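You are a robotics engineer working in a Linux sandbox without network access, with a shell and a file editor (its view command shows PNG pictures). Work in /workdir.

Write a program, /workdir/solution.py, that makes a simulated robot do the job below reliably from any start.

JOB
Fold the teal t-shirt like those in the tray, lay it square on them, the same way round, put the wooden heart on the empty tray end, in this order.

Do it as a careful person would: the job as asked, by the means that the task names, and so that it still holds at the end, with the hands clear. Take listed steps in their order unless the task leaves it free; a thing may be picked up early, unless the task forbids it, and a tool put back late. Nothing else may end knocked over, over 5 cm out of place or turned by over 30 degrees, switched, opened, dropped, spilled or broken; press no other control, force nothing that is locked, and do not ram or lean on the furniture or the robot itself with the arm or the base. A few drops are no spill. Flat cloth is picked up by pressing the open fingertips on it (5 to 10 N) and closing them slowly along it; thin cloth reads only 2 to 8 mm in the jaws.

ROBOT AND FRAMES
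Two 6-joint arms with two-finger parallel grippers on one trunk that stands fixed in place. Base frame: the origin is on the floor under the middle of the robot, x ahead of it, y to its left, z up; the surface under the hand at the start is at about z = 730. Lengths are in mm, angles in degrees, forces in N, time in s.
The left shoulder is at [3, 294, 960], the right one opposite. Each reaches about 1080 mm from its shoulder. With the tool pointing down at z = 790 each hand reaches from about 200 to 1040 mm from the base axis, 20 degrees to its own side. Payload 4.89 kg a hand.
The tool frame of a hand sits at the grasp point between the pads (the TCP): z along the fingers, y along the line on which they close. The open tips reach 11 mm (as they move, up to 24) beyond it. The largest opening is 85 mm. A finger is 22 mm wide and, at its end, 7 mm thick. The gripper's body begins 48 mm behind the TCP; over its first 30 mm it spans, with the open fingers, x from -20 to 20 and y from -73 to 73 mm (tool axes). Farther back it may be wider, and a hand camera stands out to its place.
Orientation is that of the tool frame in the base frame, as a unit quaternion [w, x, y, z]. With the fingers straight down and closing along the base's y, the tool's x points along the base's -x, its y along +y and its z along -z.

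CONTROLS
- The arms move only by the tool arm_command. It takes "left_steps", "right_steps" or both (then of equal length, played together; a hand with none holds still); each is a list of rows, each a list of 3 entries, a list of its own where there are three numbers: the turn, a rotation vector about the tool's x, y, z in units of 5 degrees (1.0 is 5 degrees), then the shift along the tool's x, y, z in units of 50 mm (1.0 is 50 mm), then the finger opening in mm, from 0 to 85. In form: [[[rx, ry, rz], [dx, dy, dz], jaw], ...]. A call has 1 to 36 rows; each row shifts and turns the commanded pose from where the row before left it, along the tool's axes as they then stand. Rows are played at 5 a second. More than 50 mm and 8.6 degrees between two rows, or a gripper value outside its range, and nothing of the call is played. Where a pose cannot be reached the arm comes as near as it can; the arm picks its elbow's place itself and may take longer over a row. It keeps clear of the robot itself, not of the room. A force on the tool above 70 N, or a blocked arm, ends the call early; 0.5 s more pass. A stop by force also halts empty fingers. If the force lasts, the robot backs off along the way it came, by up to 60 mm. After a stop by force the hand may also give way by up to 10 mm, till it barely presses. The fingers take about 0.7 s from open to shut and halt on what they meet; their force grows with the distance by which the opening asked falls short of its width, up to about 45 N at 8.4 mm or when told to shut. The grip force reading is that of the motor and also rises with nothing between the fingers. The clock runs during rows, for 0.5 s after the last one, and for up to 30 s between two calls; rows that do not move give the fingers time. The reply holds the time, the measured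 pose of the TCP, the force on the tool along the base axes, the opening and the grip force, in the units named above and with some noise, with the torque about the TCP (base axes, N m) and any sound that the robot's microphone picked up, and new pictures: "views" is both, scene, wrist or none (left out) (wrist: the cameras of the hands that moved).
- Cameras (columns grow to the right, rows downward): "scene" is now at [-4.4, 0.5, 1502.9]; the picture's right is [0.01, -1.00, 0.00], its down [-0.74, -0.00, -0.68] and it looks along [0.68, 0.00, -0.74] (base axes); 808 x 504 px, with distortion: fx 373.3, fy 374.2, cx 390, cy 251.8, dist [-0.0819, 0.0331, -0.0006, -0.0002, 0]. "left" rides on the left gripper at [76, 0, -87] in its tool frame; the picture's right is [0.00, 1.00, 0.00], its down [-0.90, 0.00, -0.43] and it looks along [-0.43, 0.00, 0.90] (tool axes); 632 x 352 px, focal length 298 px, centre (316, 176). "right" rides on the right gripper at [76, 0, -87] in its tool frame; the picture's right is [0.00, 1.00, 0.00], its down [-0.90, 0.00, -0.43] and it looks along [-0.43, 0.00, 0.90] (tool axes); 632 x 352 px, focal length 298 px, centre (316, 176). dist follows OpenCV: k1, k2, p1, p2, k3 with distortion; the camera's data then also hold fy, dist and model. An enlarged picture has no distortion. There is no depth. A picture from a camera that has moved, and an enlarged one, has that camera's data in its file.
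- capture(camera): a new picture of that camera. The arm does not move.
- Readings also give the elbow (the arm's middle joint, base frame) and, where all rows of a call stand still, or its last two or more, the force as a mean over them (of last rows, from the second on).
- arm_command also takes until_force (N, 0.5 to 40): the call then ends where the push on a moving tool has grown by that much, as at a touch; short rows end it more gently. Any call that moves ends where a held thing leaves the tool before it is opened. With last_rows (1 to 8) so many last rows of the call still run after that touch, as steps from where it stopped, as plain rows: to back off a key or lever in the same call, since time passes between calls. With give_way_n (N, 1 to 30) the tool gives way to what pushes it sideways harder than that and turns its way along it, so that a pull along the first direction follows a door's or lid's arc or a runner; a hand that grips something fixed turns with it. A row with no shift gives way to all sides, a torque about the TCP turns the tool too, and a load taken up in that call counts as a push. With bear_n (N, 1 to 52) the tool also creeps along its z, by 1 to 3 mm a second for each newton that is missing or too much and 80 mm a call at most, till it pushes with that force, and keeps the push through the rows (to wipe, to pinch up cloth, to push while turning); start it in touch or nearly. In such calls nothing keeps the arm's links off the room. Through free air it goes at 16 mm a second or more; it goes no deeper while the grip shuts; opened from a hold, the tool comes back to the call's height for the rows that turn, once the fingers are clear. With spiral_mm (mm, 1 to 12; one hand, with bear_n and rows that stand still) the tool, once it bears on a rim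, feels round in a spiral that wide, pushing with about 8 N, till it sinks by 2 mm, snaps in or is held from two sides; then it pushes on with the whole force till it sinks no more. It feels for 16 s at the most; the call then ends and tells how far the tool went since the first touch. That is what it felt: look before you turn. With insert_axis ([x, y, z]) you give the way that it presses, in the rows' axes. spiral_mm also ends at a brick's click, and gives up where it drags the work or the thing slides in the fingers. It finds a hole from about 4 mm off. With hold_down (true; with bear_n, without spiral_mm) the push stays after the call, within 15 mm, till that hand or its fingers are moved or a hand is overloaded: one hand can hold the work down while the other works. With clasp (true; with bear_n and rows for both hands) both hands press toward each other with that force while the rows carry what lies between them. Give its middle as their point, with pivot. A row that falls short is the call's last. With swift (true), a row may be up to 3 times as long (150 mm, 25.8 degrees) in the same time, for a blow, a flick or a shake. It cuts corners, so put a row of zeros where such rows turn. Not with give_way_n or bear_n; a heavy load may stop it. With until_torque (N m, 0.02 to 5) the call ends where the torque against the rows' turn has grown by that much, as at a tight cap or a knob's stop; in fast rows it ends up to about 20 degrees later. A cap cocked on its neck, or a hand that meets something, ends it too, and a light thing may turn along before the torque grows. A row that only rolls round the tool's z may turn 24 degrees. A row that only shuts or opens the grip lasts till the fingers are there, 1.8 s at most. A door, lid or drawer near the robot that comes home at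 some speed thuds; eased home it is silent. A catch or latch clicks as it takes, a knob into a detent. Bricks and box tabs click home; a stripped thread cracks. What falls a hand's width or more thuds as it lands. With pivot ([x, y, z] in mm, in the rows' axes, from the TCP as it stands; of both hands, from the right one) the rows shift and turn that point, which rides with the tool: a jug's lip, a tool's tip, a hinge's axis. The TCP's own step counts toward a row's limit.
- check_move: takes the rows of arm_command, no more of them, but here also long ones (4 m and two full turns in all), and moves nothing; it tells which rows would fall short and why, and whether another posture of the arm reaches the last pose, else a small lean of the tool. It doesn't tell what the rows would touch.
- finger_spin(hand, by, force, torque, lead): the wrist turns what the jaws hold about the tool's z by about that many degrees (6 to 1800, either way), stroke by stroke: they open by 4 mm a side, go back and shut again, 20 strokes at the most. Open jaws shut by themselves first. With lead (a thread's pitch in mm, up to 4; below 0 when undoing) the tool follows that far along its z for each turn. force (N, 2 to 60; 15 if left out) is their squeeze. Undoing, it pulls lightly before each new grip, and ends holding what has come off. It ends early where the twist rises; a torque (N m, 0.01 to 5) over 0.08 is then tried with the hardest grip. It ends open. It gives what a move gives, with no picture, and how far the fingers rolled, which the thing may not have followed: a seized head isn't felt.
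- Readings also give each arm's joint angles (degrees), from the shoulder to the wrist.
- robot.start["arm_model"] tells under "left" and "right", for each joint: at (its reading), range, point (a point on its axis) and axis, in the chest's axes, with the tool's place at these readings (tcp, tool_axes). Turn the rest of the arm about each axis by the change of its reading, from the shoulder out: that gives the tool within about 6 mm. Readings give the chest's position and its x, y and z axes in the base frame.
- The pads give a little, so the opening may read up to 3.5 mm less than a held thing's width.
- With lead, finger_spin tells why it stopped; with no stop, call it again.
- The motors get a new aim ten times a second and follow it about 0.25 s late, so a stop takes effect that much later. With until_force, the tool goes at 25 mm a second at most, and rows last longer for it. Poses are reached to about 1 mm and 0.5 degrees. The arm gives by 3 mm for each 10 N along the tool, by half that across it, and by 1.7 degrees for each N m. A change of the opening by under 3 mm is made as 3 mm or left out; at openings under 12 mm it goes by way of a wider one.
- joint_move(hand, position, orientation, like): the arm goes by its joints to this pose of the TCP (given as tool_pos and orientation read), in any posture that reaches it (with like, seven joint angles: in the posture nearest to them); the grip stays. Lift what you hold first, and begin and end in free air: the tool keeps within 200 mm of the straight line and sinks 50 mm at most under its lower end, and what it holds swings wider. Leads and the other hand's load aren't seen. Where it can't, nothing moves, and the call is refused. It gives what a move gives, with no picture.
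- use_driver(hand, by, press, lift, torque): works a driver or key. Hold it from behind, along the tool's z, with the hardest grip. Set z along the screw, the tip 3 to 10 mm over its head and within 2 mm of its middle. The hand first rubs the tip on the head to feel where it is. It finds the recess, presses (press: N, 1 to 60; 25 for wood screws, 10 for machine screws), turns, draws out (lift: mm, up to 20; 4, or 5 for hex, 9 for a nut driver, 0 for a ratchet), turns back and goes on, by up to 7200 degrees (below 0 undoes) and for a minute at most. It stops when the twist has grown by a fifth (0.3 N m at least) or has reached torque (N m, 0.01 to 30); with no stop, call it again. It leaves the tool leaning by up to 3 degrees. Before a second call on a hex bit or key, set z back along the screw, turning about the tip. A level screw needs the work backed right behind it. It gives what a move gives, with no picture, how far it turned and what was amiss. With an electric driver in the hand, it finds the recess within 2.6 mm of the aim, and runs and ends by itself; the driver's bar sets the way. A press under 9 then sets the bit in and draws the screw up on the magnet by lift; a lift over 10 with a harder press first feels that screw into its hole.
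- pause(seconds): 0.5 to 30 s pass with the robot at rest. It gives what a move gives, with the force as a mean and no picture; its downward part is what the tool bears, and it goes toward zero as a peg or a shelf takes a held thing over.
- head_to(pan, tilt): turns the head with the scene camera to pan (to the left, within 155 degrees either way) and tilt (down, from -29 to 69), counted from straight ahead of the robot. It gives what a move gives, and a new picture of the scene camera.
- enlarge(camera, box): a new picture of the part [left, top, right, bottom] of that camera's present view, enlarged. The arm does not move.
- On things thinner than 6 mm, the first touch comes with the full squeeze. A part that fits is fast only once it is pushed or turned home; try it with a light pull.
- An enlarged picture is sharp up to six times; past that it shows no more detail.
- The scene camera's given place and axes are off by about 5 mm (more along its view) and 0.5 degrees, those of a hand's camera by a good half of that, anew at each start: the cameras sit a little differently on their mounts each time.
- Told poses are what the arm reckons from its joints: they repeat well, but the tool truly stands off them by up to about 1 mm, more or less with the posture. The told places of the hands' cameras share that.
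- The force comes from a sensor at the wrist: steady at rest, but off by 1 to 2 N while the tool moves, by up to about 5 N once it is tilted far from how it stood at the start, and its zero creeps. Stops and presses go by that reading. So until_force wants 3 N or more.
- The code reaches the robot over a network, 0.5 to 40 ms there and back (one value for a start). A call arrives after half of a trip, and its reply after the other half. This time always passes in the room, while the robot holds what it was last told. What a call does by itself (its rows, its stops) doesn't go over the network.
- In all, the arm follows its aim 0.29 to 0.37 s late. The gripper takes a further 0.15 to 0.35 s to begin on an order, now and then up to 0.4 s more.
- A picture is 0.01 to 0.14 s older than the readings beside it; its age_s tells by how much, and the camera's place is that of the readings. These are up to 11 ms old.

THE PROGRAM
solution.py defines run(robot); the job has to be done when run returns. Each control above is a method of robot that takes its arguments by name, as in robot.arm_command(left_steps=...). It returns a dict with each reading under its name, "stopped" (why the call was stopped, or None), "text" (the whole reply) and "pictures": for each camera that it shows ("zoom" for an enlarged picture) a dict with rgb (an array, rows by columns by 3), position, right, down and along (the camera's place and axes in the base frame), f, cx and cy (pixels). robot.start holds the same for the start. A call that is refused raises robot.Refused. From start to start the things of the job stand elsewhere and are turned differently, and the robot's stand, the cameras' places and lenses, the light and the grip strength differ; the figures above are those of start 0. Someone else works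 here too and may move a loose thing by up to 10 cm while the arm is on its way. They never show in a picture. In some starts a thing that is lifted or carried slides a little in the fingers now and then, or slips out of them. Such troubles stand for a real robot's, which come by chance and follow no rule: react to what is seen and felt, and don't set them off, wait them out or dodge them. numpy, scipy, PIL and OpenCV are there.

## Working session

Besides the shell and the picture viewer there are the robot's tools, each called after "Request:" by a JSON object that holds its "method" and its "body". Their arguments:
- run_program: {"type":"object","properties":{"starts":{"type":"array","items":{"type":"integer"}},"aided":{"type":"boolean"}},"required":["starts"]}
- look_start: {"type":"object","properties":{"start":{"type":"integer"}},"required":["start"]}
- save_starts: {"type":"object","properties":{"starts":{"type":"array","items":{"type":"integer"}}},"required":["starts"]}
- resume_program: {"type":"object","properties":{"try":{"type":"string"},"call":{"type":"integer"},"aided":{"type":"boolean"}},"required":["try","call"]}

Start 0 reads:
time: 0.0
left_tool_pos: [558.5, 47.7, 1083.4]
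left_orientation: [0.001, 0.0, 1.0, 0.001]
left_force: [0.0, 0.0, 0.0]
left_torque: [0.0, 0.0, 0.0]
left_gripper_width: 85.1
left_gripper_force: 0.0
left_joint angles: [24.4, 16.1, 0.0, 80.2, 96.4, 90.1, 24.4]
left_elbow: [164.1, 365.0, 1367.9]
right_tool_pos: [531.5, -428.8, 1051.3]
right_orientation: [-0.001, 0.0, 1.0, 0.0]
right_force: [0.0, 0.0, 0.0]
right_torque: [0.0, 0.0, 0.0]
right_gripper_width: 85.1
right_gripper_force: 0.0
right_joint angles: [-17.6, -3.9, 0.0, 107.3, 103.3, 90.0, -17.5]
right_elbow: [35.0, -405.1, 1384.1]
chest position: [-0.3, -0.0, 960.2]
chest axes: [[1.0, 0.0004, 0.0], [-0.0004, 1.0, 0.0], [0.0, 0.0, 1.0]]
head pan, tilt: [0.3, 47.5]
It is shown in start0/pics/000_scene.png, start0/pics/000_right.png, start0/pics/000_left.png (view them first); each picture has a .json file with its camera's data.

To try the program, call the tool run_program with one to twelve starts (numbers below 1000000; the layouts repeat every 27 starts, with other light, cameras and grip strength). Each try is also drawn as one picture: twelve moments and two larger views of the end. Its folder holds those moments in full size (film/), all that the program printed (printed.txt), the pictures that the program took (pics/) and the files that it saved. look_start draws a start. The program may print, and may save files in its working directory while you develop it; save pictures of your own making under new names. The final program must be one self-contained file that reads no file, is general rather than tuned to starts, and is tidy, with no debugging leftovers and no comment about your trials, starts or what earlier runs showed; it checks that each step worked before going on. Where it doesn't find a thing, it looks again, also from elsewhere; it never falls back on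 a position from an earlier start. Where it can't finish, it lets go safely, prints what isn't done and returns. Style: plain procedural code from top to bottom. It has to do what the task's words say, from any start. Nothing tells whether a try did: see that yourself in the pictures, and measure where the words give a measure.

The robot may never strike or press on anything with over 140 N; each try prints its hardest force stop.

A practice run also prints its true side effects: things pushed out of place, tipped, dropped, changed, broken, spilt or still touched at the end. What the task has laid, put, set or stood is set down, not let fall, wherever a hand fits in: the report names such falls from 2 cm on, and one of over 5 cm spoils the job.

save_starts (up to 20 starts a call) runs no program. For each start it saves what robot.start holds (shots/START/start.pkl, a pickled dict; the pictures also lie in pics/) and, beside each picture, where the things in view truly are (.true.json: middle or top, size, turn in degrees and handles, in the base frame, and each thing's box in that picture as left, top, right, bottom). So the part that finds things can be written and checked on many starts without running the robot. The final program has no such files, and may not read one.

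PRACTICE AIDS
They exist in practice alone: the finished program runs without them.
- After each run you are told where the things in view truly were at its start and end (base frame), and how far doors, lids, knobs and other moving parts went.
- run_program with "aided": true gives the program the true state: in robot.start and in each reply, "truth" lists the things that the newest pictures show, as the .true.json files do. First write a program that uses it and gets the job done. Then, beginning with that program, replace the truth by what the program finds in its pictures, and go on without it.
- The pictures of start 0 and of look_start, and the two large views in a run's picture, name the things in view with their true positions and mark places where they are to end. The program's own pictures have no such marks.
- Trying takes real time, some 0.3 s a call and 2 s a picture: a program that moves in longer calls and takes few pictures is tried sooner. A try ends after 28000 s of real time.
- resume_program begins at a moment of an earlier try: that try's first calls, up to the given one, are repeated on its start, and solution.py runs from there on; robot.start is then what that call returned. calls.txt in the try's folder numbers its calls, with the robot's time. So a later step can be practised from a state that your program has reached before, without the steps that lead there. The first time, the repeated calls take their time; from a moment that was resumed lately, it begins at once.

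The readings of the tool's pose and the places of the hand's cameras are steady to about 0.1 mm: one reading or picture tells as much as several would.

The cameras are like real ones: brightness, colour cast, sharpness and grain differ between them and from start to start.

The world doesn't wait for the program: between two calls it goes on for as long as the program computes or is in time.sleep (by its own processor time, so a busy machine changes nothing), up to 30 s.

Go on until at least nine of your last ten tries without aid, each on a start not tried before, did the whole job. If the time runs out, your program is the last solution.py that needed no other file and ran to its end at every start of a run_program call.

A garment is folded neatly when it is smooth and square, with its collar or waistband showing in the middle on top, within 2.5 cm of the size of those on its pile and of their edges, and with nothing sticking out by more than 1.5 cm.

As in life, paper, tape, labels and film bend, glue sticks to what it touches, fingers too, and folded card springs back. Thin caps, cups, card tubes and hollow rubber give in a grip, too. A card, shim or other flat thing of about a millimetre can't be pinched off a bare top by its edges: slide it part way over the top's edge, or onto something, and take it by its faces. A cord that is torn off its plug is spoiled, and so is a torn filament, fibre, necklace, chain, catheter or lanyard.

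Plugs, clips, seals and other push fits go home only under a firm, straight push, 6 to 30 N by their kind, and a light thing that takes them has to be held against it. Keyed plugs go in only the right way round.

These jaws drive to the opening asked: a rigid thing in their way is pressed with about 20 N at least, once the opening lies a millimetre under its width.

```bash
cd /workdir && ls -laR . | head -50 && cat start0/pics/*.json; nproc; free -g; python3 -V
```

```text
.:
total 16
drwxr-xr-x  4 agent agent 4096 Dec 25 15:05 .
drwxr-xr-x 22 root  root  4096 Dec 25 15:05 ..
drwxr-xr-x  2 agent agent 4096 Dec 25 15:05 pics
drwxr-xr-x  3 agent agent 4096 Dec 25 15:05 start0

./pics:
total 8
drwxr-xr-x 2 agent agent 4096 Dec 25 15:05 .
drwxr-xr-x 4 agent agent 4096 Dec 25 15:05 ..

./start0:
total 12
drwxr-xr-x 3 agent agent 4096 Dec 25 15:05 .
drwxr-xr-x 4 agent agent 4096 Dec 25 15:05 ..
drwxr-xr-x 2 agent agent 4096 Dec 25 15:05 pics

./start0/pics:
total 988
drwxr-xr-x 2 agent agent   4096 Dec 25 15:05 .
drwxr-xr-x 3 agent agent   4096 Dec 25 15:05 ..
-rw-r--r-- 1 agent agent    192 Jan  1  1970 000_left.json
-rw-r--r-- 1 agent agent 255597 Jan  1  1970 000_left.png
-rw-r--r-- 1 agent agent    196 Jan  1  1970 000_right.json
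-rw-r--r-- 1 agent agent 257730 Jan  1  1970 000_right.png
-rw-r--r-- 1 agent agent    269 Jan  1  1970 000_scene.json
-rw-r--r-- 1 agent agent 471776 Jan  1  1970 000_scene.png
{"position": [482.5, 48.1, 1169.6], "right": [-0.0006, 1.0, 0.0002], "down": [0.9021, 0.0004, 0.4316], "along": [0.4316, 0.0005, -0.9021], "f": 297.7, "cx": 316.0, "cy": 176.0, "age_s": 0.046}{"position": [454.6, -427.8, 1137.5], "right": [0.0006, 1.0, -0.0003], "down": [0.9037, -0.0005, 0.4283], "along": [0.4283, -0.0005, -0.9037], "f": 297.7, "cx": 316.0, "cy": 176.0, "age_s": 0.038}{"position": [-4.4, 0.5, 1502.9], "right": [0.0061, -1.0, 0.0], "down": [-0.7376, -0.0045, -0.6752], "along": [0.6752, 0.0041, -0.7376], "f": 373.3, "cx": 390.0, "cy": 251.8, "fy": 374.2, "dist": [-0.0819, 0.0331, -0.0006, -0.0002, 0], "model": "radial", "age_s": 0.04}2
               total        used        free      shared  buff/cache   available
Mem:               3           0           3           0           0           3
Swap:              0           0           0
Python 3.13.15
```

View /workdir/start0/pics/000_scene.png

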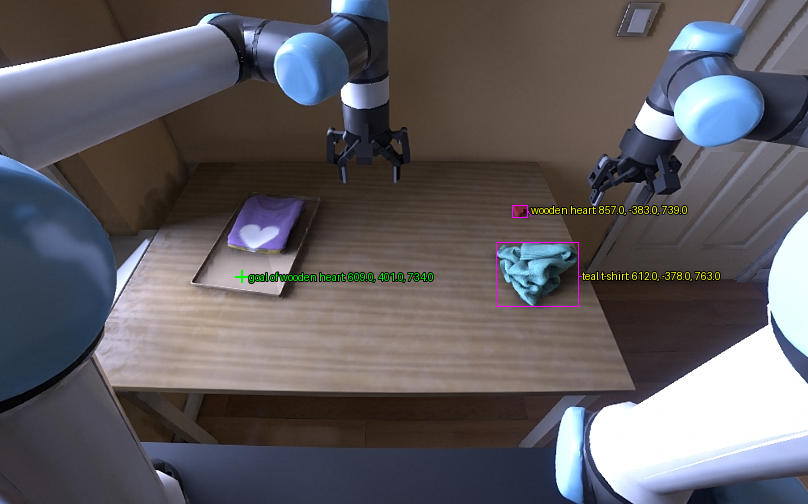

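View /workdir/start0/pics/000_left.png

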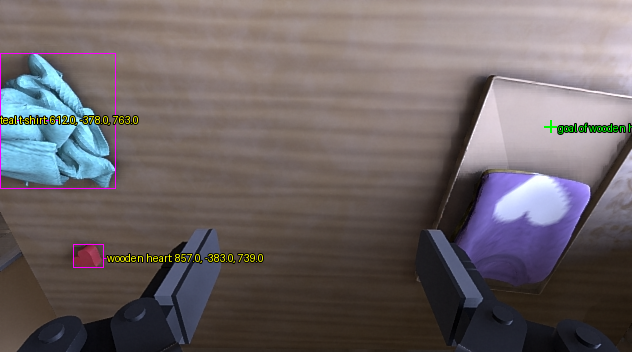

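View /workdir/start0/pics/000_right.png

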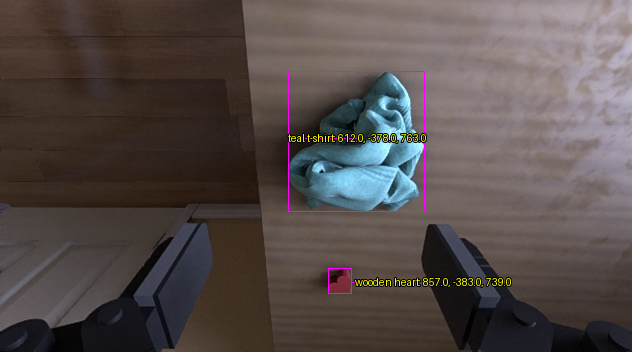

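Request:
{"method": "save_starts", "body": {"starts": [0,1,2,3,4,5,6,7,8,9,10,11,12,13,14,15,16,17,18,19]}}

```text
shots/0: start.pkl, pics/000_scene.true.json, pics/000_right.true.json, pics/000_left.true.json
shots/1: start.pkl, pics/000_scene.true.json, pics/000_right.true.json, pics/000_left.true.json
shots/2: start.pkl, pics/000_scene.true.json, pics/000_right.true.json, pics/000_left.true.json
shots/3: start.pkl, pics/000_scene.true.json, pics/000_right.true.json, pics/000_left.true.json
shots/4: start.pkl, pics/000_scene.true.json, pics/000_right.true.json, pics/000_left.true.json
shots/5: start.pkl, pics/000_scene.true.json, pics/000_right.true.json, pics/000_left.true.json
shots/6: start.pkl, pics/000_scene.true.json, pics/000_right.true.json, pics/000_left.true.json
shots/7: start.pkl, pics/000_scene.true.json, pics/000_right.true.json, pics/000_left.true.json
shots/8: start.pkl, pics/000_scene.true.json, pics/000_right.true.json, pics/000_left.true.json
shots/9: start.pkl, pics/000_scene.true.json, pics/000_right.true.json, pics/000_left.true.json
shots/10: start.pkl, pics/000_scene.true.json, pics/000_right.true.json, pics/000_left.true.json
shots/11: start.pkl, pics/000_scene.true.json, pics/000_right.true.json, pics/000_left.true.json
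shots/12: start.pkl, pics/000_scene.true.json, pics/000_right.true.json, pics/000_left.true.json
shots/13: start.pkl, pics/000_scene.true.json, pics/000_right.true.json, pics/000_left.true.json
shots/14: start.pkl, pics/000_scene.true.json, pics/000_right.true.json, pics/000_left.true.json
shots/15: start.pkl, pics/000_scene.true.json, pics/000_right.true.json, pics/000_left.true.json
shots/16: start.pkl, pics/000_scene.true.json, pics/000_right.true.json, pics/000_left.true.json
shots/17: start.pkl, pics/000_scene.true.json, pics/000_right.true.json, pics/000_left.true.json
shots/18: start.pkl, pics/000_scene.true.json, pics/000_right.true.json, pics/000_left.true.json
shots/19: start.pkl, pics/000_scene.true.json, pics/000_right.true.json, pics/000_left.true.json
```

```bash
pip list 2>/dev/null; which gcc g++ cc clang; lscpu | head -30
```

```text
which: no gcc in (/usr/local/sbin:/usr/local/bin:/usr/sbin:/usr/bin:/sbin:/bin)
which: no g++ in (/usr/local/sbin:/usr/local/bin:/usr/sbin:/usr/bin:/sbin:/bin)
which: no cc in (/usr/local/sbin:/usr/local/bin:/usr/sbin:/usr/bin:/sbin:/bin)
which: no clang in (/usr/local/sbin:/usr/local/bin:/usr/sbin:/usr/bin:/sbin:/bin)
bash: lscpu: command not found
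```

Request:
{"method": "save_starts", "body": {"starts": [20,21,22,23,24,25,26,27,28,29,54]}}

```text
shots/20: start.pkl, pics/000_scene.true.json, pics/000_right.true.json, pics/000_left.true.json
shots/21: start.pkl, pics/000_scene.true.json, pics/000_right.true.json, pics/000_left.true.json
shots/22: start.pkl, pics/000_scene.true.json, pics/000_right.true.json, pics/000_left.true.json
shots/23: start.pkl, pics/000_scene.true.json, pics/000_right.true.json, pics/000_left.true.json
shots/24: start.pkl, pics/000_scene.true.json, pics/000_right.true.json, pics/000_left.true.json
shots/25: start.pkl, pics/000_scene.true.json, pics/000_right.true.json, pics/000_left.true.json
shots/26: start.pkl, pics/000_scene.true.json, pics/000_right.true.json, pics/000_left.true.json
shots/27: start.pkl, pics/000_scene.true.json, pics/000_right.true.json, pics/000_left.true.json
shots/28: start.pkl, pics/000_scene.true.json, pics/000_right.true.json, pics/000_left.true.json
shots/29: start.pkl, pics/000_scene.true.json, pics/000_right.true.json, pics/000_left.true.json
shots/54: start.pkl, pics/000_scene.true.json, pics/000_right.true.json, pics/000_left.true.json
```

View /workdir/tmp/m0.png

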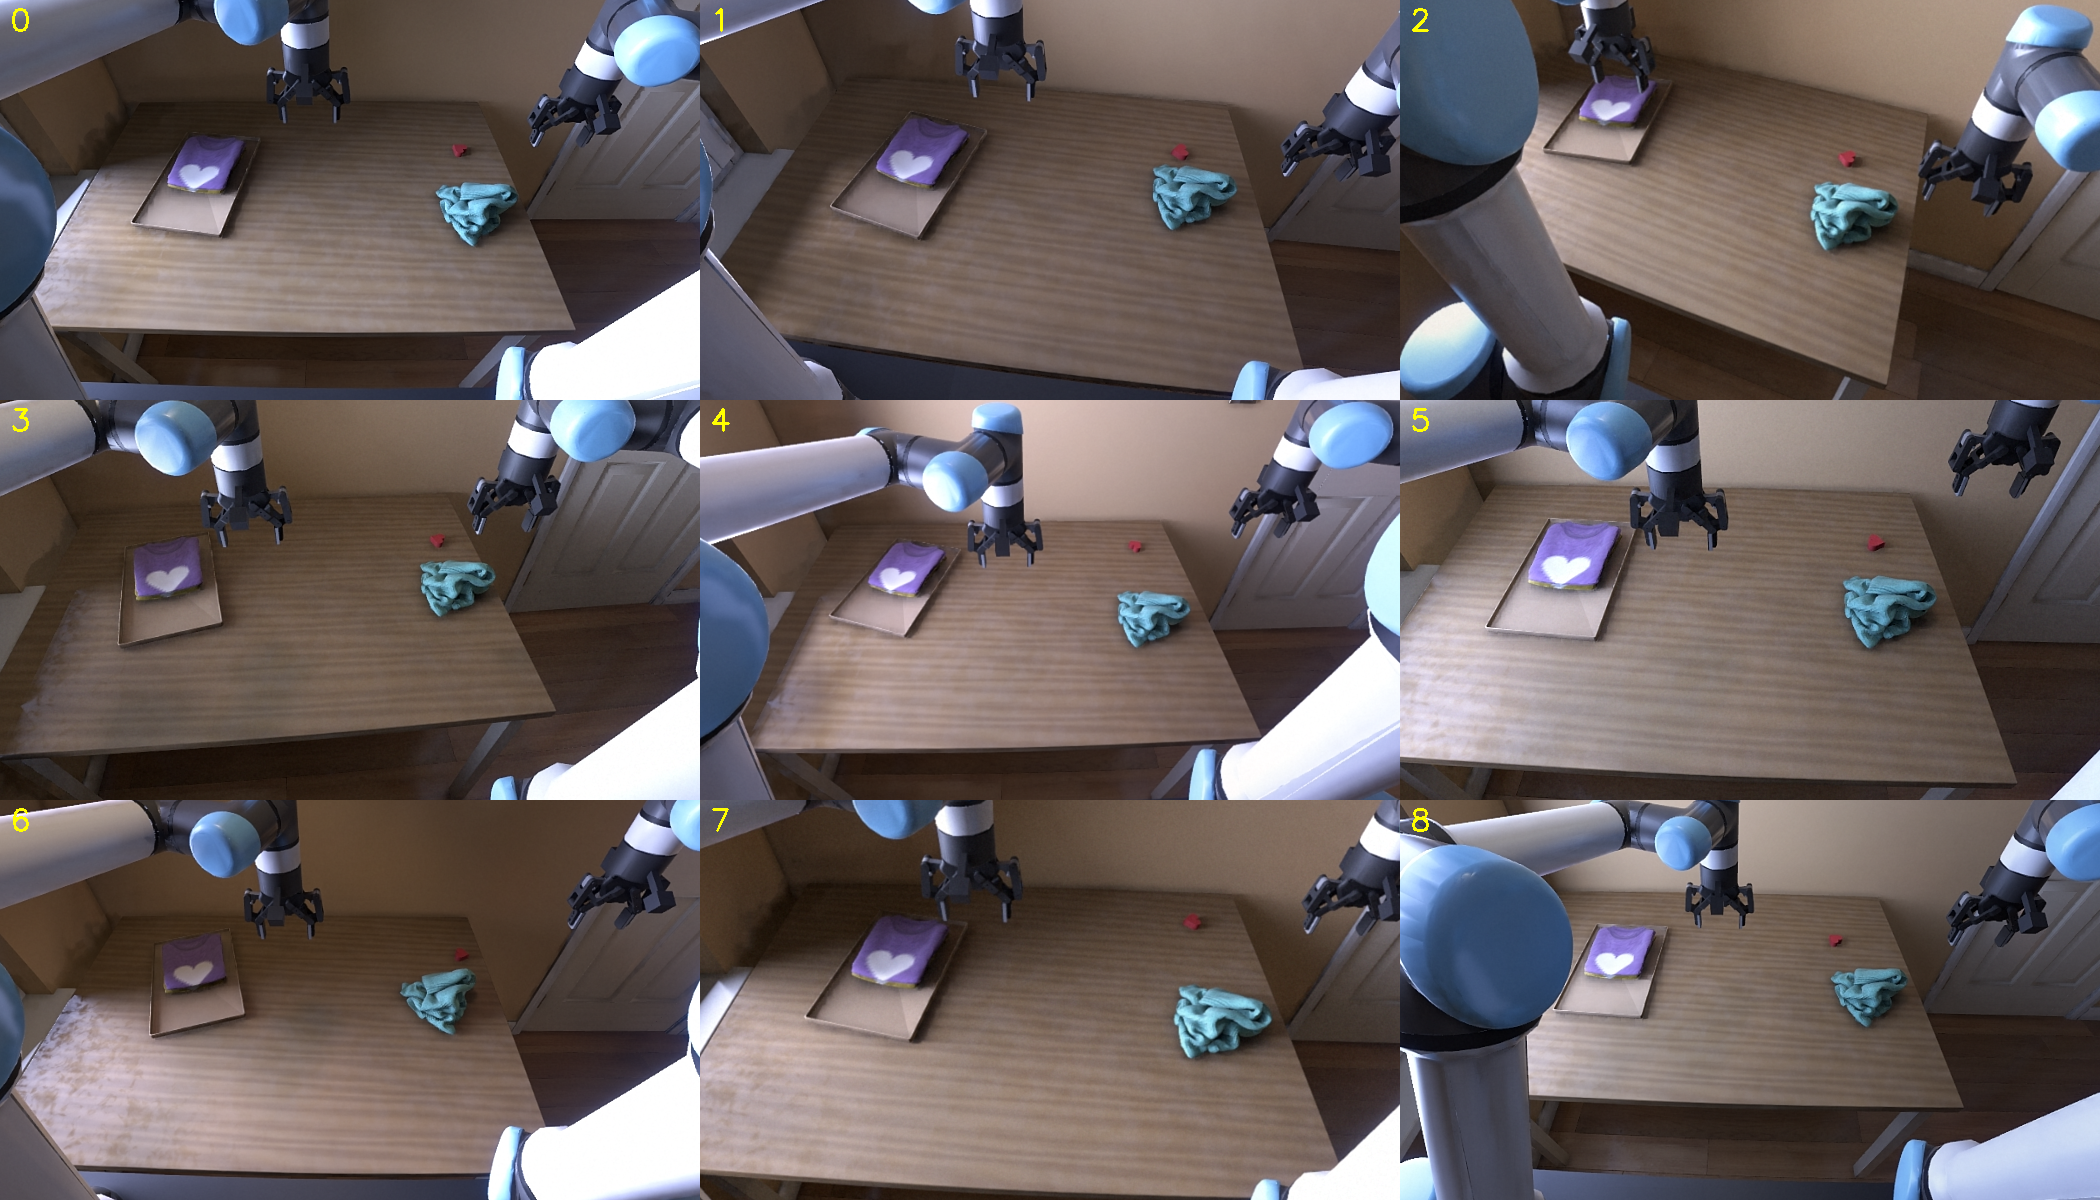

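View /workdir/tmp/m1.png

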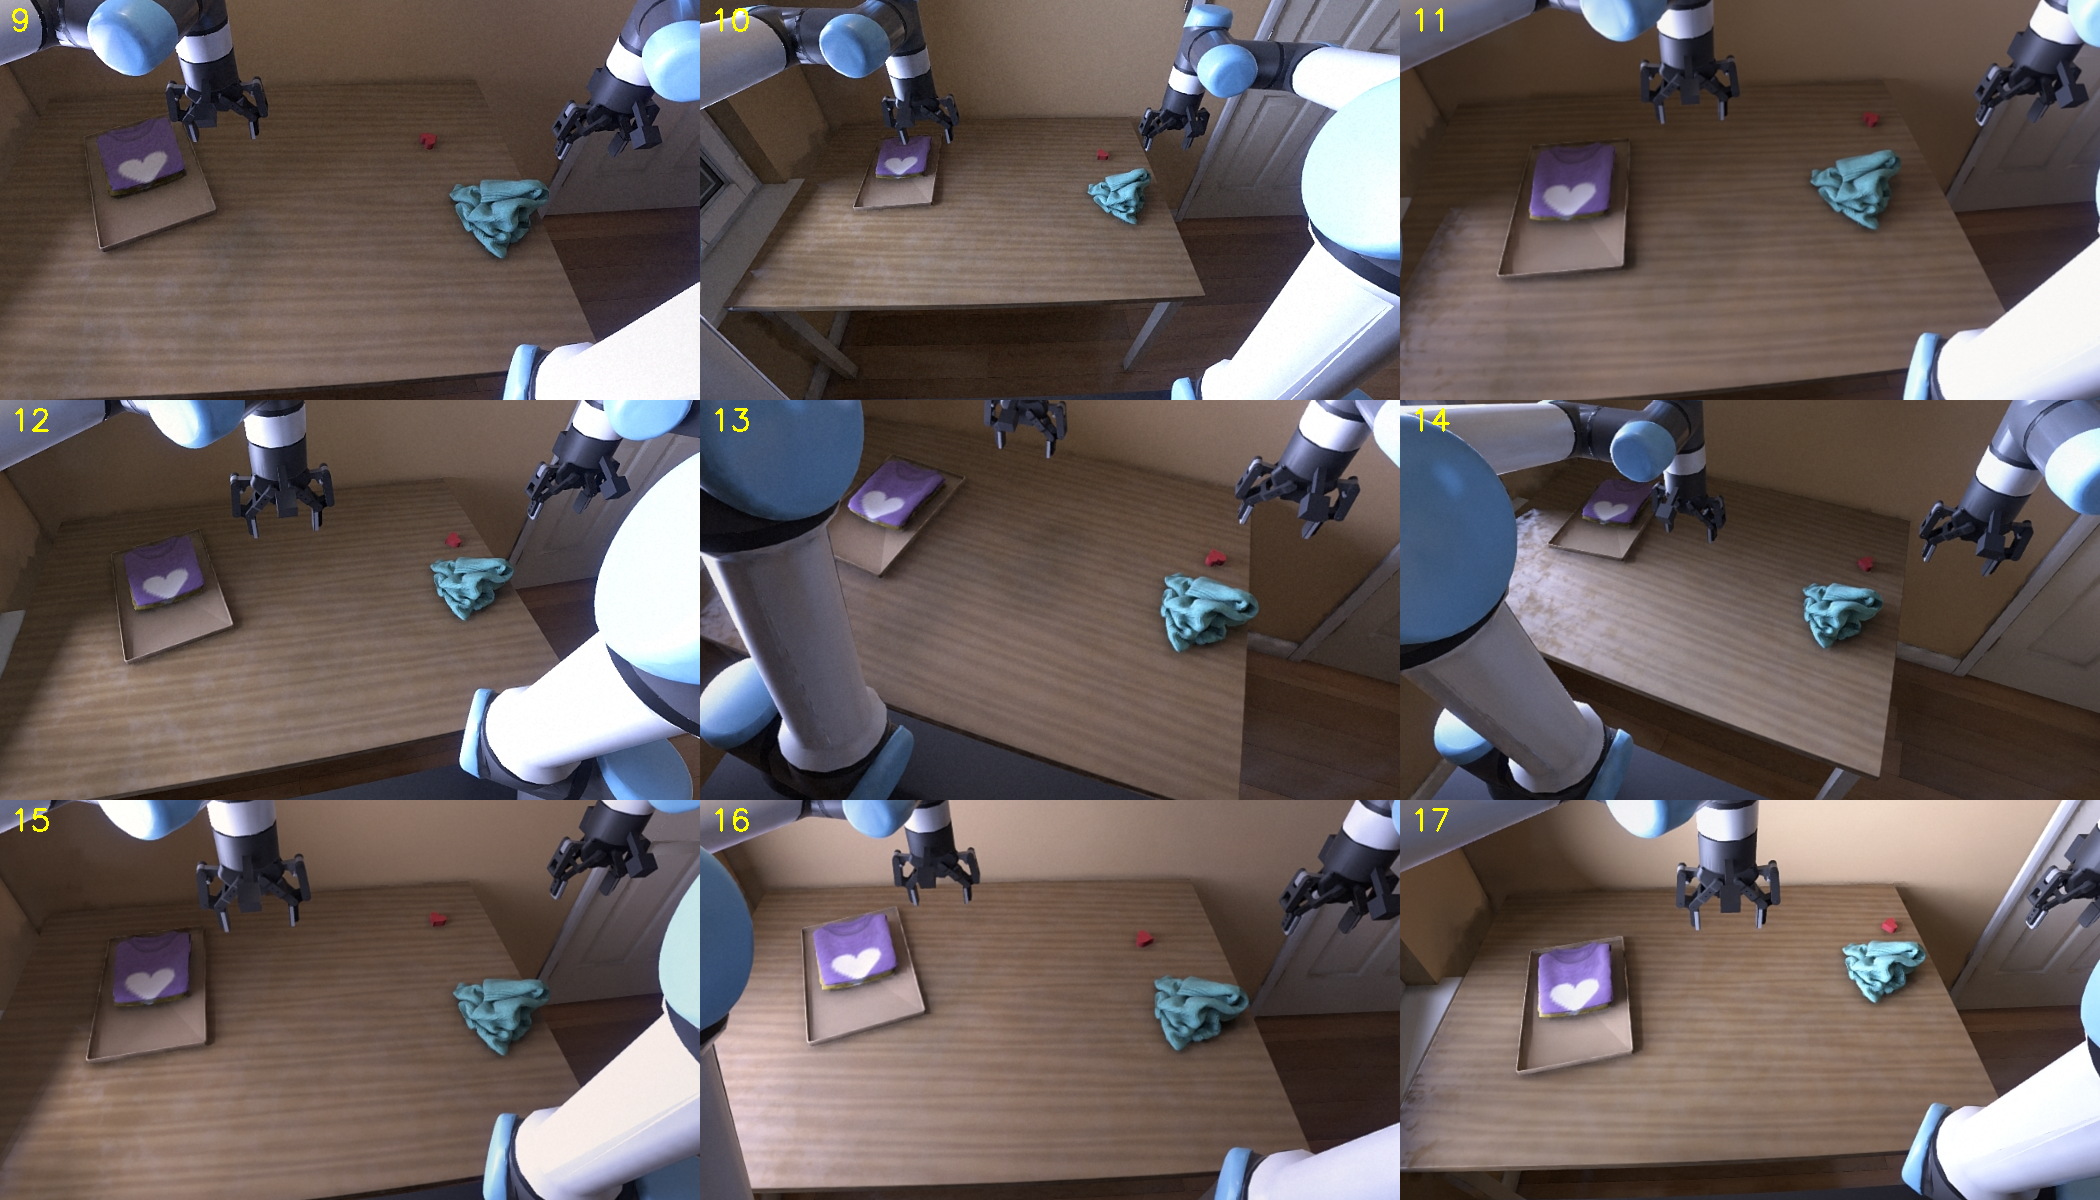

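View /workdir/tmp/m2.png

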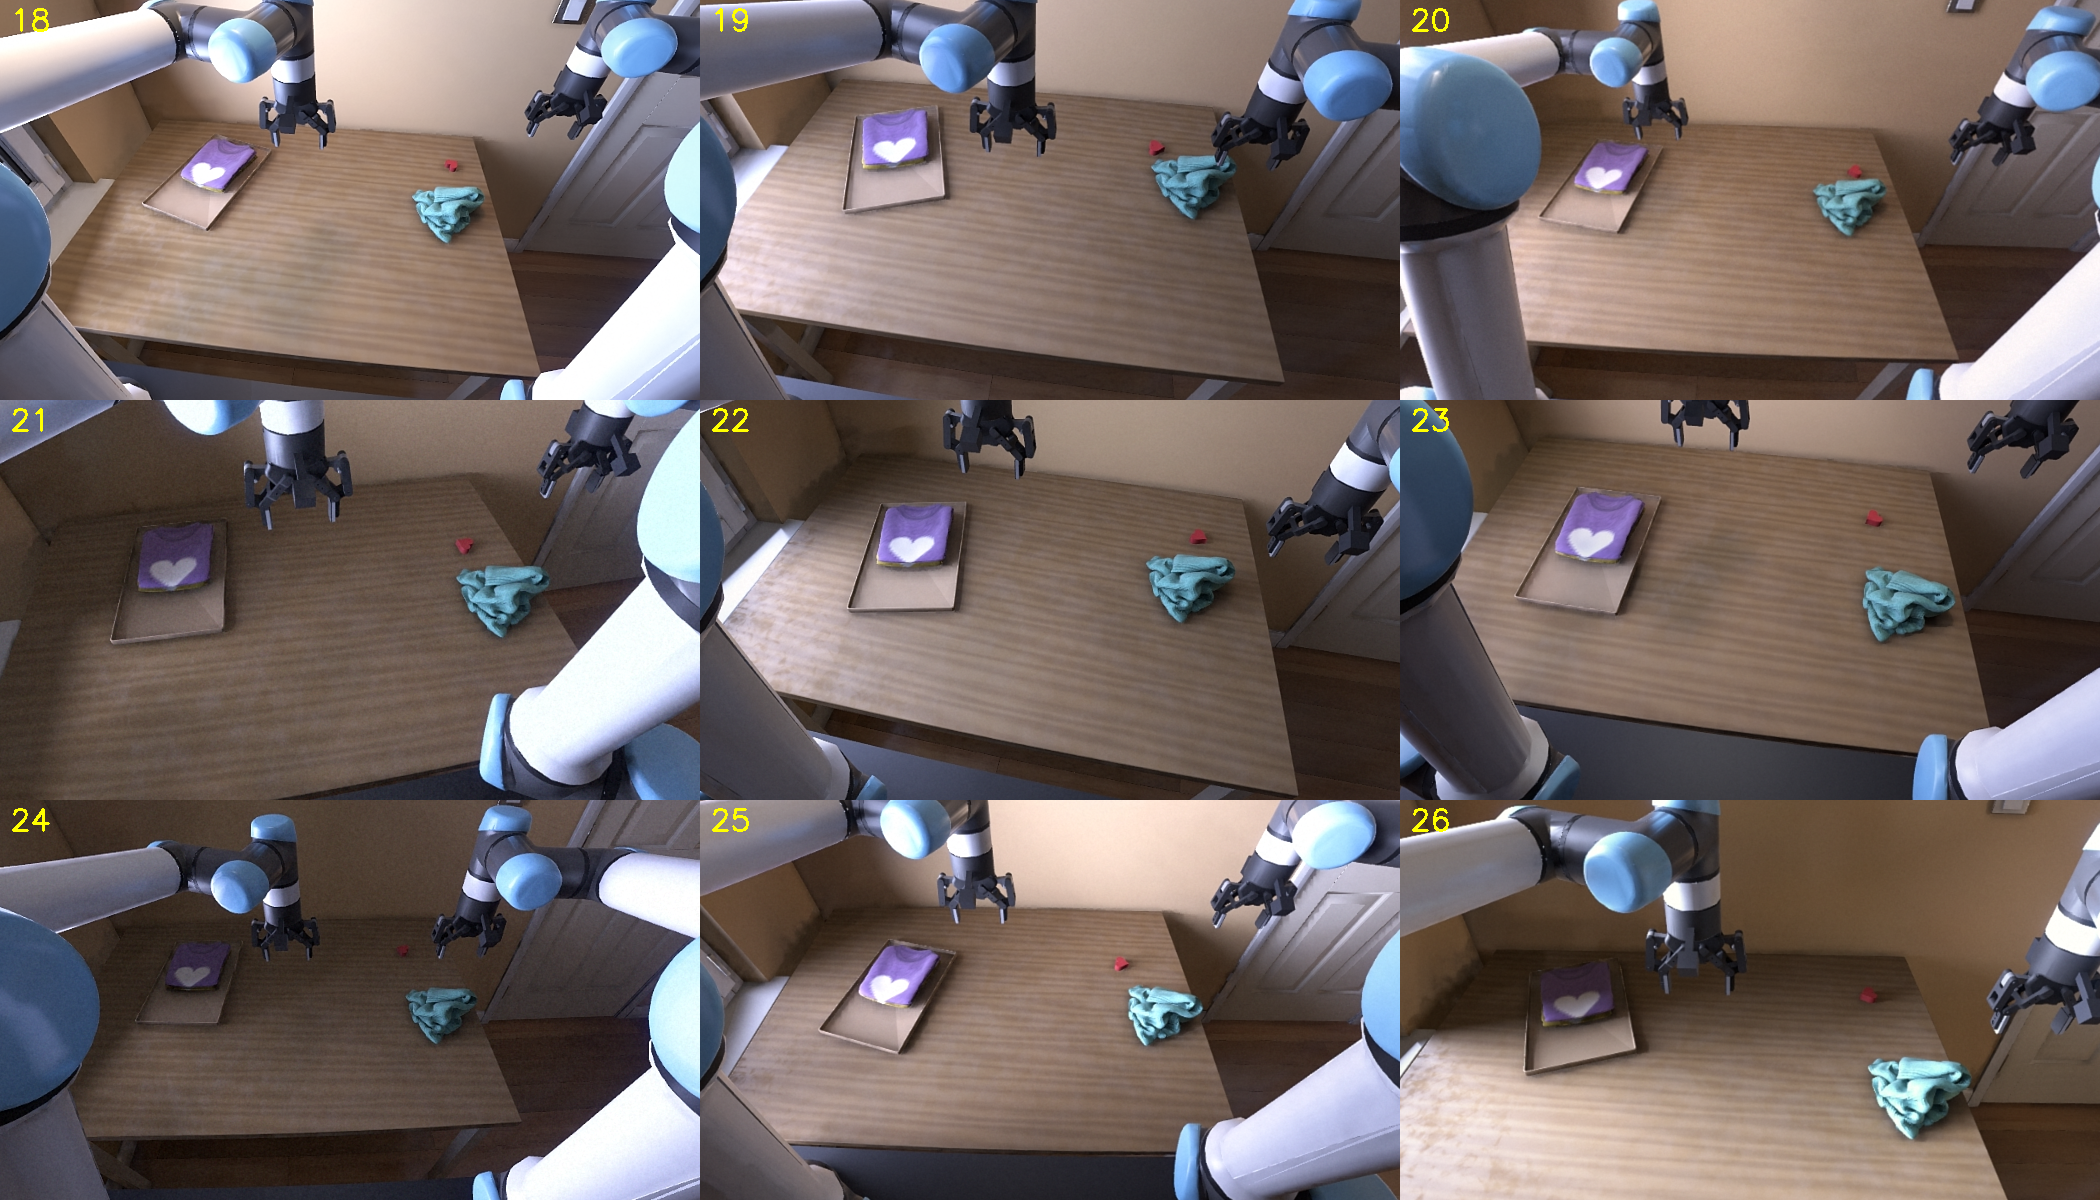

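```bash
cd /workdir; cat > tmp/m.py <<'E'
import pickle, json, numpy as np, cv2
np.set_printoptions(suppress=True,linewidth=200)
for s in list(range(27)):
    t=json.load(open(f'shots/{s}/pics/000_scene.true.json'))['things'][0]
    c=np.array(t['centre']); oc=np.array(t['own_corners'])-c; n=np.array(t['neck'])-c
    d=pickle.load(open(f'shots/{s}/start.pkl','rb'))
    p=d['pictures']['scene']
    print(s,oc[:,:2].ravel(),n,t['top_z'], p['position'],p['f'],p['rgb'].shape, d['pictures']['left']['f'], d['left_tool_pos'],d['right_tool_pos'])
E
python3 tmp/m.py
cat > solution.py <<'E'
import time, numpy as np, os
from scipy.spatial.transform import Rotation as Rot
def Rq(q): return Rot.from_quat([q[1],q[2],q[3],q[0]])
def rows_to(p0,R0,p1,R1,jaw,step=45,rs=8):
    d=np.array(p1,float)-p0; rv=(R0.inv()*R1).as_rotvec()
    n=int(max(1,np.ceil(np.linalg.norm(d)/step),np.ceil(np.degrees(np.linalg.norm(rv))/rs)))
    out=[];R=R0
    for i in range(n):
        out.append([list(np.degrees(rv)/n/5),list(R.inv().apply(d/n)/50),jaw]); R=R*Rot.from_rotvec(rv/n)
    return out
def run(robot):
    s=robot.start
    print(os.getcwd(), [k for k in dir(robot) if not k.startswith('_')])
    t=time.time()
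    D=Rq([0,0,1,0])
    R=D*Rot.from_euler('y',25,degrees=True)
    r=robot.arm_command(left_steps=rows_to(np.array(s['left_tool_pos']),Rq(s['left_orientation']),[830,373,950],R,85),views='both')
    print(time.time()-t, r['text']); t=time.time()
    r=robot.enlarge(camera='right',box=[260,50,460,230]); print(time.time()-t, r['text']); t=time.time()
    r=robot.enlarge(camera='scene',box=[180,170,340,310]); print(time.time()-t, r['text']); t=time.time()
    r=robot.arm_command(right_steps=rows_to(np.array(s['right_tool_pos']),Rq(s['right_orientation']),[590,-385,860],D,60),views='none')
    print(time.time()-t, r['text']); t=time.time()
    r=robot.arm_command(right_steps=[[[0,0,0],[0,0,0.4],60]]*5+[[[0,0,0],[0,0,0],0]]*3,views='both')
    print(time.time()-t, r['text']); t=time.time()
    r=robot.arm_command(right_steps=[[[0,0,0],[0,0,-.8],0]]*10+[[[0,0,0],[0,0.8,-0.4],0]]*8,views='both')
    print(time.time()-t, r['text'], r.get('truth')); t=time.time()
    r=robot.pause(seconds=2)
    print(time.time()-t, r['text']); t=time.time()
    r=robot.head_to(pan=0,tilt=35)
    print(time.time()-t, r['text'], r.get('truth')); t=time.time()
E
```

```text
0 [-79.  52.  97.  73.  68.   4. -22.  -3.] [ 65. -18. -31.] 833.0 [  -4.4    0.5 1502.9] 373.3 (504, 808, 3) 297.7 [558.5, 47.7, 1083.4] [531.5, -428.8, 1051.3]
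1 [-68.  67. 109.  55.  68.  -8. -22.   1.] [ 60. -29. -31.] 833.0 [  -7.9    9.6 1498.7] 395.6 (504, 808, 3) 297.7 [543.7, 134.7, 1077.5] [483.0, -405.9, 1013.4]
2 [-81.  49.  93.  78.  68.   7. -21.  -4.] [ 66. -15. -31.] 833.0 [ -10.1   31.2 1503.6] 438.5 (504, 808, 3) 297.7 [557.6, 480.2, 1059.7] [545.5, -128.6, 999.9]
3 [-58.  74. 115.  39.  67. -18. -21.   3.] [ 56. -38. -31.] 833.0 [  -3.    -7.6 1504.1] 404.9 (504, 808, 3) 297.7 [553.4, 89.2, 1066.5] [538.5, -361.6, 1077.0]
4 [-62.  71. 113.  45.  67. -14. -21.   3.] [ 58. -34. -31.] 833.0 [  -2.6   -0.8 1505.8] 356.4 (504, 808, 3) 297.7 [558.9, 38.9, 1022.2] [573.0, -478.6, 1079.5]
5 [-68.  66. 108.  56.  68.  -7. -22.   1.] [ 61. -28. -31.] 833.0 [  -4.     4.  1503.8] 457.1 (504, 808, 3) 297.7 [550.0, 108.0, 1019.3] [618.4, -377.3, 1090.1]
6 [-93.  20.  62. 104.  62.  30. -19. -10.] [ 67.   8. -31.] 833.0 [  -5.7    0.5 1501. ] 360.6 (504, 808, 3) 297.7 [552.1, 96.3, 1045.2] [527.4, -490.9, 1100.7]
7 [-52.  79. 118.  31.  65. -22. -20.   6.] [ 54. -41. -31.] 833.0 [  -5.5    3.4 1501.3] 453.2 (504, 808, 3) 297.7 [547.4, 119.6, 1057.1] [597.3, -484.1, 1015.2]
8 [-81.  49.  93.  78.  68.   8. -21.  -4.] [ 66. -14. -31.] 833.0 [  -5.4    3.  1501.5] 361.3 (504, 808, 3) 297.7 [644.7, 50.3, 999.5] [514.0, -439.4, 1077.9]
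9 [-80.  50.  94.  77.  68.   7. -21.  -4.] [ 66. -16. -31.] 833.0 [  -5.9   -5.9 1501. ] 451.5 (504, 808, 3) 297.7 [547.8, 117.7, 1026.3] [485.3, -466.6, 1011.9]
10 [-93.  18.  60. 106.  61.  31. -19. -11.] [ 67.   9. -31.] 833.0 [  -1.4   -2.8 1508. ] 333.7 (504, 808, 3) 297.7 [581.4, 196.3, 1096.8] [617.0, -345.4, 1038.8]
11 [-91.  26.  70. 100.  64.  26. -19.  -9.] [ 68.   4. -31.] 833.0 [  -5.5   -7.4 1501.7] 451.6 (504, 808, 3) 297.7 [559.4, 1.2, 1055.0] [511.6, -510.1, 1056.0]
12 [-64.  70. 112.  48.  68. -12. -21.   2.] [ 59. -32. -31.] 833.0 [  -7.2  -15.6 1501. ] 402.0 (504, 808, 3) 297.7 [472.7, -40.4, 1101.7] [468.6, -519.3, 1073.2]
13 [-75.  57. 101.  68.  69.   0. -21.  -2.] [ 64. -21. -31.] 833.0 [ -14.3   23.8 1494.5] 433.1 (504, 808, 3) 297.7 [629.0, 244.4, 1024.8] [530.0, -182.7, 1058.2]
14 [-87.  38.  83.  89.  67.  16. -20.  -7.] [ 67.  -6. -31.] 833.0 [ -10.4   29.1 1502. ] 391.2 (504, 808, 3) 297.7 [529.3, 316.8, 1001.8] [536.4, -162.6, 1079.6]
15 [-76.  56. 100.  70.  69.   2. -21.  -2.] [ 65. -19. -31.] 833.0 [  -6.9  -10.1 1500. ] 431.1 (504, 808, 3) 297.7 [473.6, 27.3, 1102.6] [520.7, -505.8, 1076.6]
16 [-60.  74. 114.  41.  66. -16. -22.   3.] [ 56. -36. -31.] 833.0 [  -6.    -3.2 1500.6] 451.8 (504, 808, 3) 297.7 [661.5, 130.8, 998.9] [479.8, -456.6, 1072.0]
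17 [-71.  62. 106.  60.  69.  -5. -21.   0.] [ 63. -26. -31.] 833.0 [  -6.2   -3.5 1500.2] 411.6 (504, 808, 3) 297.7 [474.0, -15.1, 1098.6] [471.7, -554.1, 1087.0]
18 [-86.  40.  85.  87.  67.  14. -21.  -6.] [ 67.  -8. -31.] 833.0 [  -3.8    8.9 1504.5] 341.8 (504, 808, 3) 297.7 [545.3, 130.2, 1079.5] [653.1, -419.7, 1066.0]
19 [-86.  39.  84.  88.  67.  15. -20.  -6.] [ 67.  -7. -31.] 833.0 [  -5.    11.6 1503.2] 410.8 (504, 808, 3) 297.7 [548.3, 116.3, 1006.9] [578.7, -301.4, 998.3]
20 [-84.  43.  88.  83.  67.  11. -21.  -6.] [ 66. -11. -31.] 833.0 [  -2.5    5.  1506.2] 358.1 (504, 808, 3) 297.7 [697.8, 212.4, 993.3] [597.8, -490.3, 1026.7]
21 [-70.  62. 106.  59.  69.  -5. -21.   0.] [ 62. -27. -31.] 833.0 [  -8.1  -13.8 1499.2] 419.6 (504, 808, 3) 297.7 [471.8, -46.2, 1102.4] [522.6, -531.7, 1056.1]
22 [-85.  43.  87.  85.  67.  13. -21.  -5.] [ 66. -10. -31.] 833.0 [  -9.6   15.3 1497.5] 409.3 (504, 808, 3) 297.7 [562.5, 197.0, 1091.3] [530.3, -330.0, 1029.2]
23 [-64.  70. 112.  49.  68. -12. -21.   2.] [ 59. -32. -31.] 833.0 [ -13.5    9.2 1491.5] 399.9 (504, 808, 3) 297.7 [588.0, 129.6, 1071.2] [594.2, -384.3, 1068.4]
24 [-76.  57. 101.  69.  69.   1. -21.  -2.] [ 64. -21. -31.] 833.0 [  -3.4   -2.6 1504.6] 336.8 (504, 808, 3) 297.7 [594.6, 74.5, 1001.8] [563.1, -314.2, 1025.8]
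25 [-63.  71. 112.  46.  67. -13. -21.   2.] [ 58. -34. -31.] 833.0 [  -7.5    1.2 1498.4] 342.0 (504, 808, 3) 297.7 [549.1, 111.5, 1066.8] [555.8, -428.2, 1061.3]
26 [-75.  57. 101.  68.  69.   1. -21.  -1.] [ 64. -21. -31.] 833.0 [   1.9    2.8 1514.7] 458.9 (504, 808, 3) 297.7 [555.1, 75.9, 1068.4] [504.8, -421.2, 1046.5]
```

Request:
{"method": "run_program", "body": {"starts": [0], "aided": true}}

```text
start 0: the program ran to its end; ended at 17 s after 8 calls; force stops 0; side effects: kid tee is still touched; picture: runs/003_start0/film.png
truly, at the start (base frame, mm): teal t-shirt middle [612.0, -378.0, 763.0], its own corners (two of the hem, then the upper outer ends) [[533.0, -326.0, 732.0], [709.0, -305.0, 735.0], [680.0, -374.0, 731.0], [590.0, -381.0, 731.0]], the middle of its top edge [677.0, -396.0, 732.0], 18% lying open; wooden heart middle [857.0, -383.0, 739.0], turned 137.0 degrees; empty tray end top [609.0, 401.0, 734.0], turned -98.0 degrees
truly, at the end (base frame, mm): teal t-shirt middle [605.0, -57.0, 1265.0], its own corners (two of the hem, then the upper outer ends) [[508.0, -60.0, 1135.0], [655.0, 19.0, 1140.0], [686.0, -37.0, 1277.0], [596.0, -54.0, 1233.0]], the middle of its top edge [690.0, -50.0, 1260.0], 12% lying open; wooden heart middle [857.0, -383.0, 739.0], turned 137.0 degrees; empty tray end top [609.0, 401.0, 734.0], turned -98.0 degrees; folded purple t-shirt middle [782.0, 373.0, 765.0], turned -97.0 degrees; folded yellow t-shirt middle [792.0, 370.0, 744.0], turned -99.0 degrees; gift tray middle [733.0, 384.0, 738.0], turned -98.0 degrees
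ft_force: [-0.6, 0.0, 0.4]
left_mean force: [-0.49, 0.1, 0.16]
left_torque: [0.05, -0.11, 0.0]
left_gripper_width: 85.1
left_gripper_force: 0.1
left_joint angles: [-5.7, 66.0, 0.0, 12.4, 53.5, 92.4, -5.2]
left_elbow: [447.1, 451.9, 1132.9]
right_tool_pos: [590.0, -64.7, 1319.9]
right_orientation: [0.001, 0.001, 1.0, -0.001]
right_force: [-0.2, 0.0, -0.5]
right_mean force: [-0.27, -0.27, -0.43]
right_torque: [0.01, -0.03, -0.01]
right_gripper_width: 10.7
right_gripper_force: 33.3
right_joint angles: [21.7, 29.0, 0.0, 25.0, 54.1, 90.1, 21.9]
right_elbow: [249.1, -337.0, 1332.2]
chest position: [-0.3, -0.0, 960.2]
chest axes: [[1.0, 0.0, 0.0], [0.0, 1.0, 0.0], [0.0, 0.0, 1.0]]
head pan, tilt: [0.3, 47.5]
8.358023643493652 time: 17.4
left_tool_pos: [829.7, 372.5, 950.0]
left_orientation: [-0.216, 0.0, 0.976, -0.001]
left_force: [-0.4, 0.3, -0.1]
left_torque: [0.01, -0.06, 0.02]
left_gripper_width: 85.1
left_gripper_force: 0.1
left_joint angles: [-5.7, 66.0, 0.0, 12.4, 53.5, 92.4, -5.2]
left_elbow: [447.1, 451.9, 1132.9]
right_tool_pos: [590.0, -64.7, 1319.9]
right_orientation: [0.001, 0.001, 1.0, -0.001]
right_force: [-0.1, -0.4, -0.2]
right_torque: [0.06, -0.01, -0.01]
right_gripper_width: 10.7
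right_gripper_force: 33.3
right_joint angles: [21.7, 29.0, 0.0, 25.0, 54.1, 90.1, 21.9]
right_elbow: [249.1, -337.0, 1332.2]
chest position: [-0.3, -0.0, 960.2]
chest axes: [[1.0, 0.0, 0.0], [0.0, 1.0, 0.0], [0.0, 0.0, 1.0]]
head pan, tilt: [0.0, 35.0] [{'name': 'teal t-shirt', 'centre': [605.0, -57.0, 1265.0], 'corners': [[500.0, -55.0, 1138.0], [589.0, -118.0, 1282.0], [698.0, -61.0, 1223.0], [657.0, 20.0, 1196.0]], 'top_z': 1343.0, 'own_corners': [[508.0, -60.0, 1135.0], [655.0, 19.0, 1140.0], [686.0, -37.0, 1277.0], [596.0, -54.0, 1233.0]], 'lies_open': 0.12, 'neck': [690.0, -50.0, 1260.0]}, {'name': 'wooden heart', 'centre': [857.0, -383.0, 739.0], 'size': [45.0, 40.0, 18.0], 'yaw': 137.0, 'tilt': 0, 'foot_top_z': [730.0, 748.0]}, {'name': 'empty tray end', 'top': [609.0, 401.0, 734.0], 'size': [220.0, 110.0], 'yaw': -98.0}, {'name': 'folded purple t-shirt', 'centre': [782.0, 373.0, 765.0], 'size': [189.0, 229.0, 21.0], 'yaw': -97.0, 'tilt': 0, 'foot_top_z': [755.0, 776.0]}, {'name': 'folded yellow t-shirt', 'centre': [792.0, 370.0, 744.0], 'size': [189.0, 229.0, 21.0], 'yaw': -99.0, 'tilt': 0, 'foot_top_z': [732.0, 756.0]}, {'name': 'gift tray', 'centre': [733.0, 384.0, 738.0], 'size': [250.0, 380.0, 16.0], 'yaw': -98.0, 'tilt': 0, 'foot_top_z': [730.0, 746.0]}]
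```

```bash
cd /workdir; ls -R runs/003_start0; cat runs/003_start0/calls.txt; grep -v -E '^(left|right|chest|head)' runs/003_start0/printed.txt | cut -c1-400; cd runs/003_start0/pics; cat *zoom*.json
```

```text
runs/003_start0:
calls.txt
film
film.png
pics
printed.txt
solution.py

runs/003_start0/film:
00_0s.png
01_0s.png
02_3s.png
03_3s.png
04_9s.png
05_9s.png
06_14s.png
07_14s.png
08_17s.png
09_17s.png
10_17s.png
11_17s.png

runs/003_start0/pics:
000_left.json
000_left.png
000_right.json
000_right.png
000_scene.json
000_scene.png
001_left.json
001_left.png
001_scene.json
001_scene.png
002_zoom.json
002_zoom.png
003_zoom.json
003_zoom.png
005_right.json
005_right.png
005_scene.json
005_scene.png
006_right.json
006_right.png
006_scene.json
006_scene.png
008_scene.json
008_scene.png
1 2.8 s arm_command
2 2.8 s enlarge
3 2.9 s enlarge
4 4.5 s arm_command
5 9.3 s arm_command
6 13.7 s arm_command
7 16.2 s pause
8 17.4 s head_to
/workdir/runs/003_start0 ['Refused', 'start']
3.21307635307312 time: 2.8
0.40813612937927246 1.96 times; it has an f, cx and cy of its own
0.6754815578460693 3.54 times; it has an f, cx and cy of its own
1.5027813911437988 time: 4.5
44.98725891113281 time: 9.3
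41.68109202384949 time: 13.7
18.085979223251343 time: 16.2
8.358023643493652 time: 17.4
{"position": [454.7, -427.7, 1137.6], "right": [0.0006, 1.0, -0.0004], "down": [0.9037, -0.0005, 0.4283], "along": [0.4283, -0.0005, -0.9037], "f": 582.2, "cx": 230.0, "cy": 246.4, "age_s": 0.015}{"position": [-4.3, 0.7, 1502.9], "right": [0.0058, -1.0, 0.0001], "down": [-0.7376, -0.0044, -0.6752], "along": [0.6752, 0.0038, -0.7376], "f": 1319.7, "cx": 873.4, "cy": 295.8, "age_s": 0.027}
```

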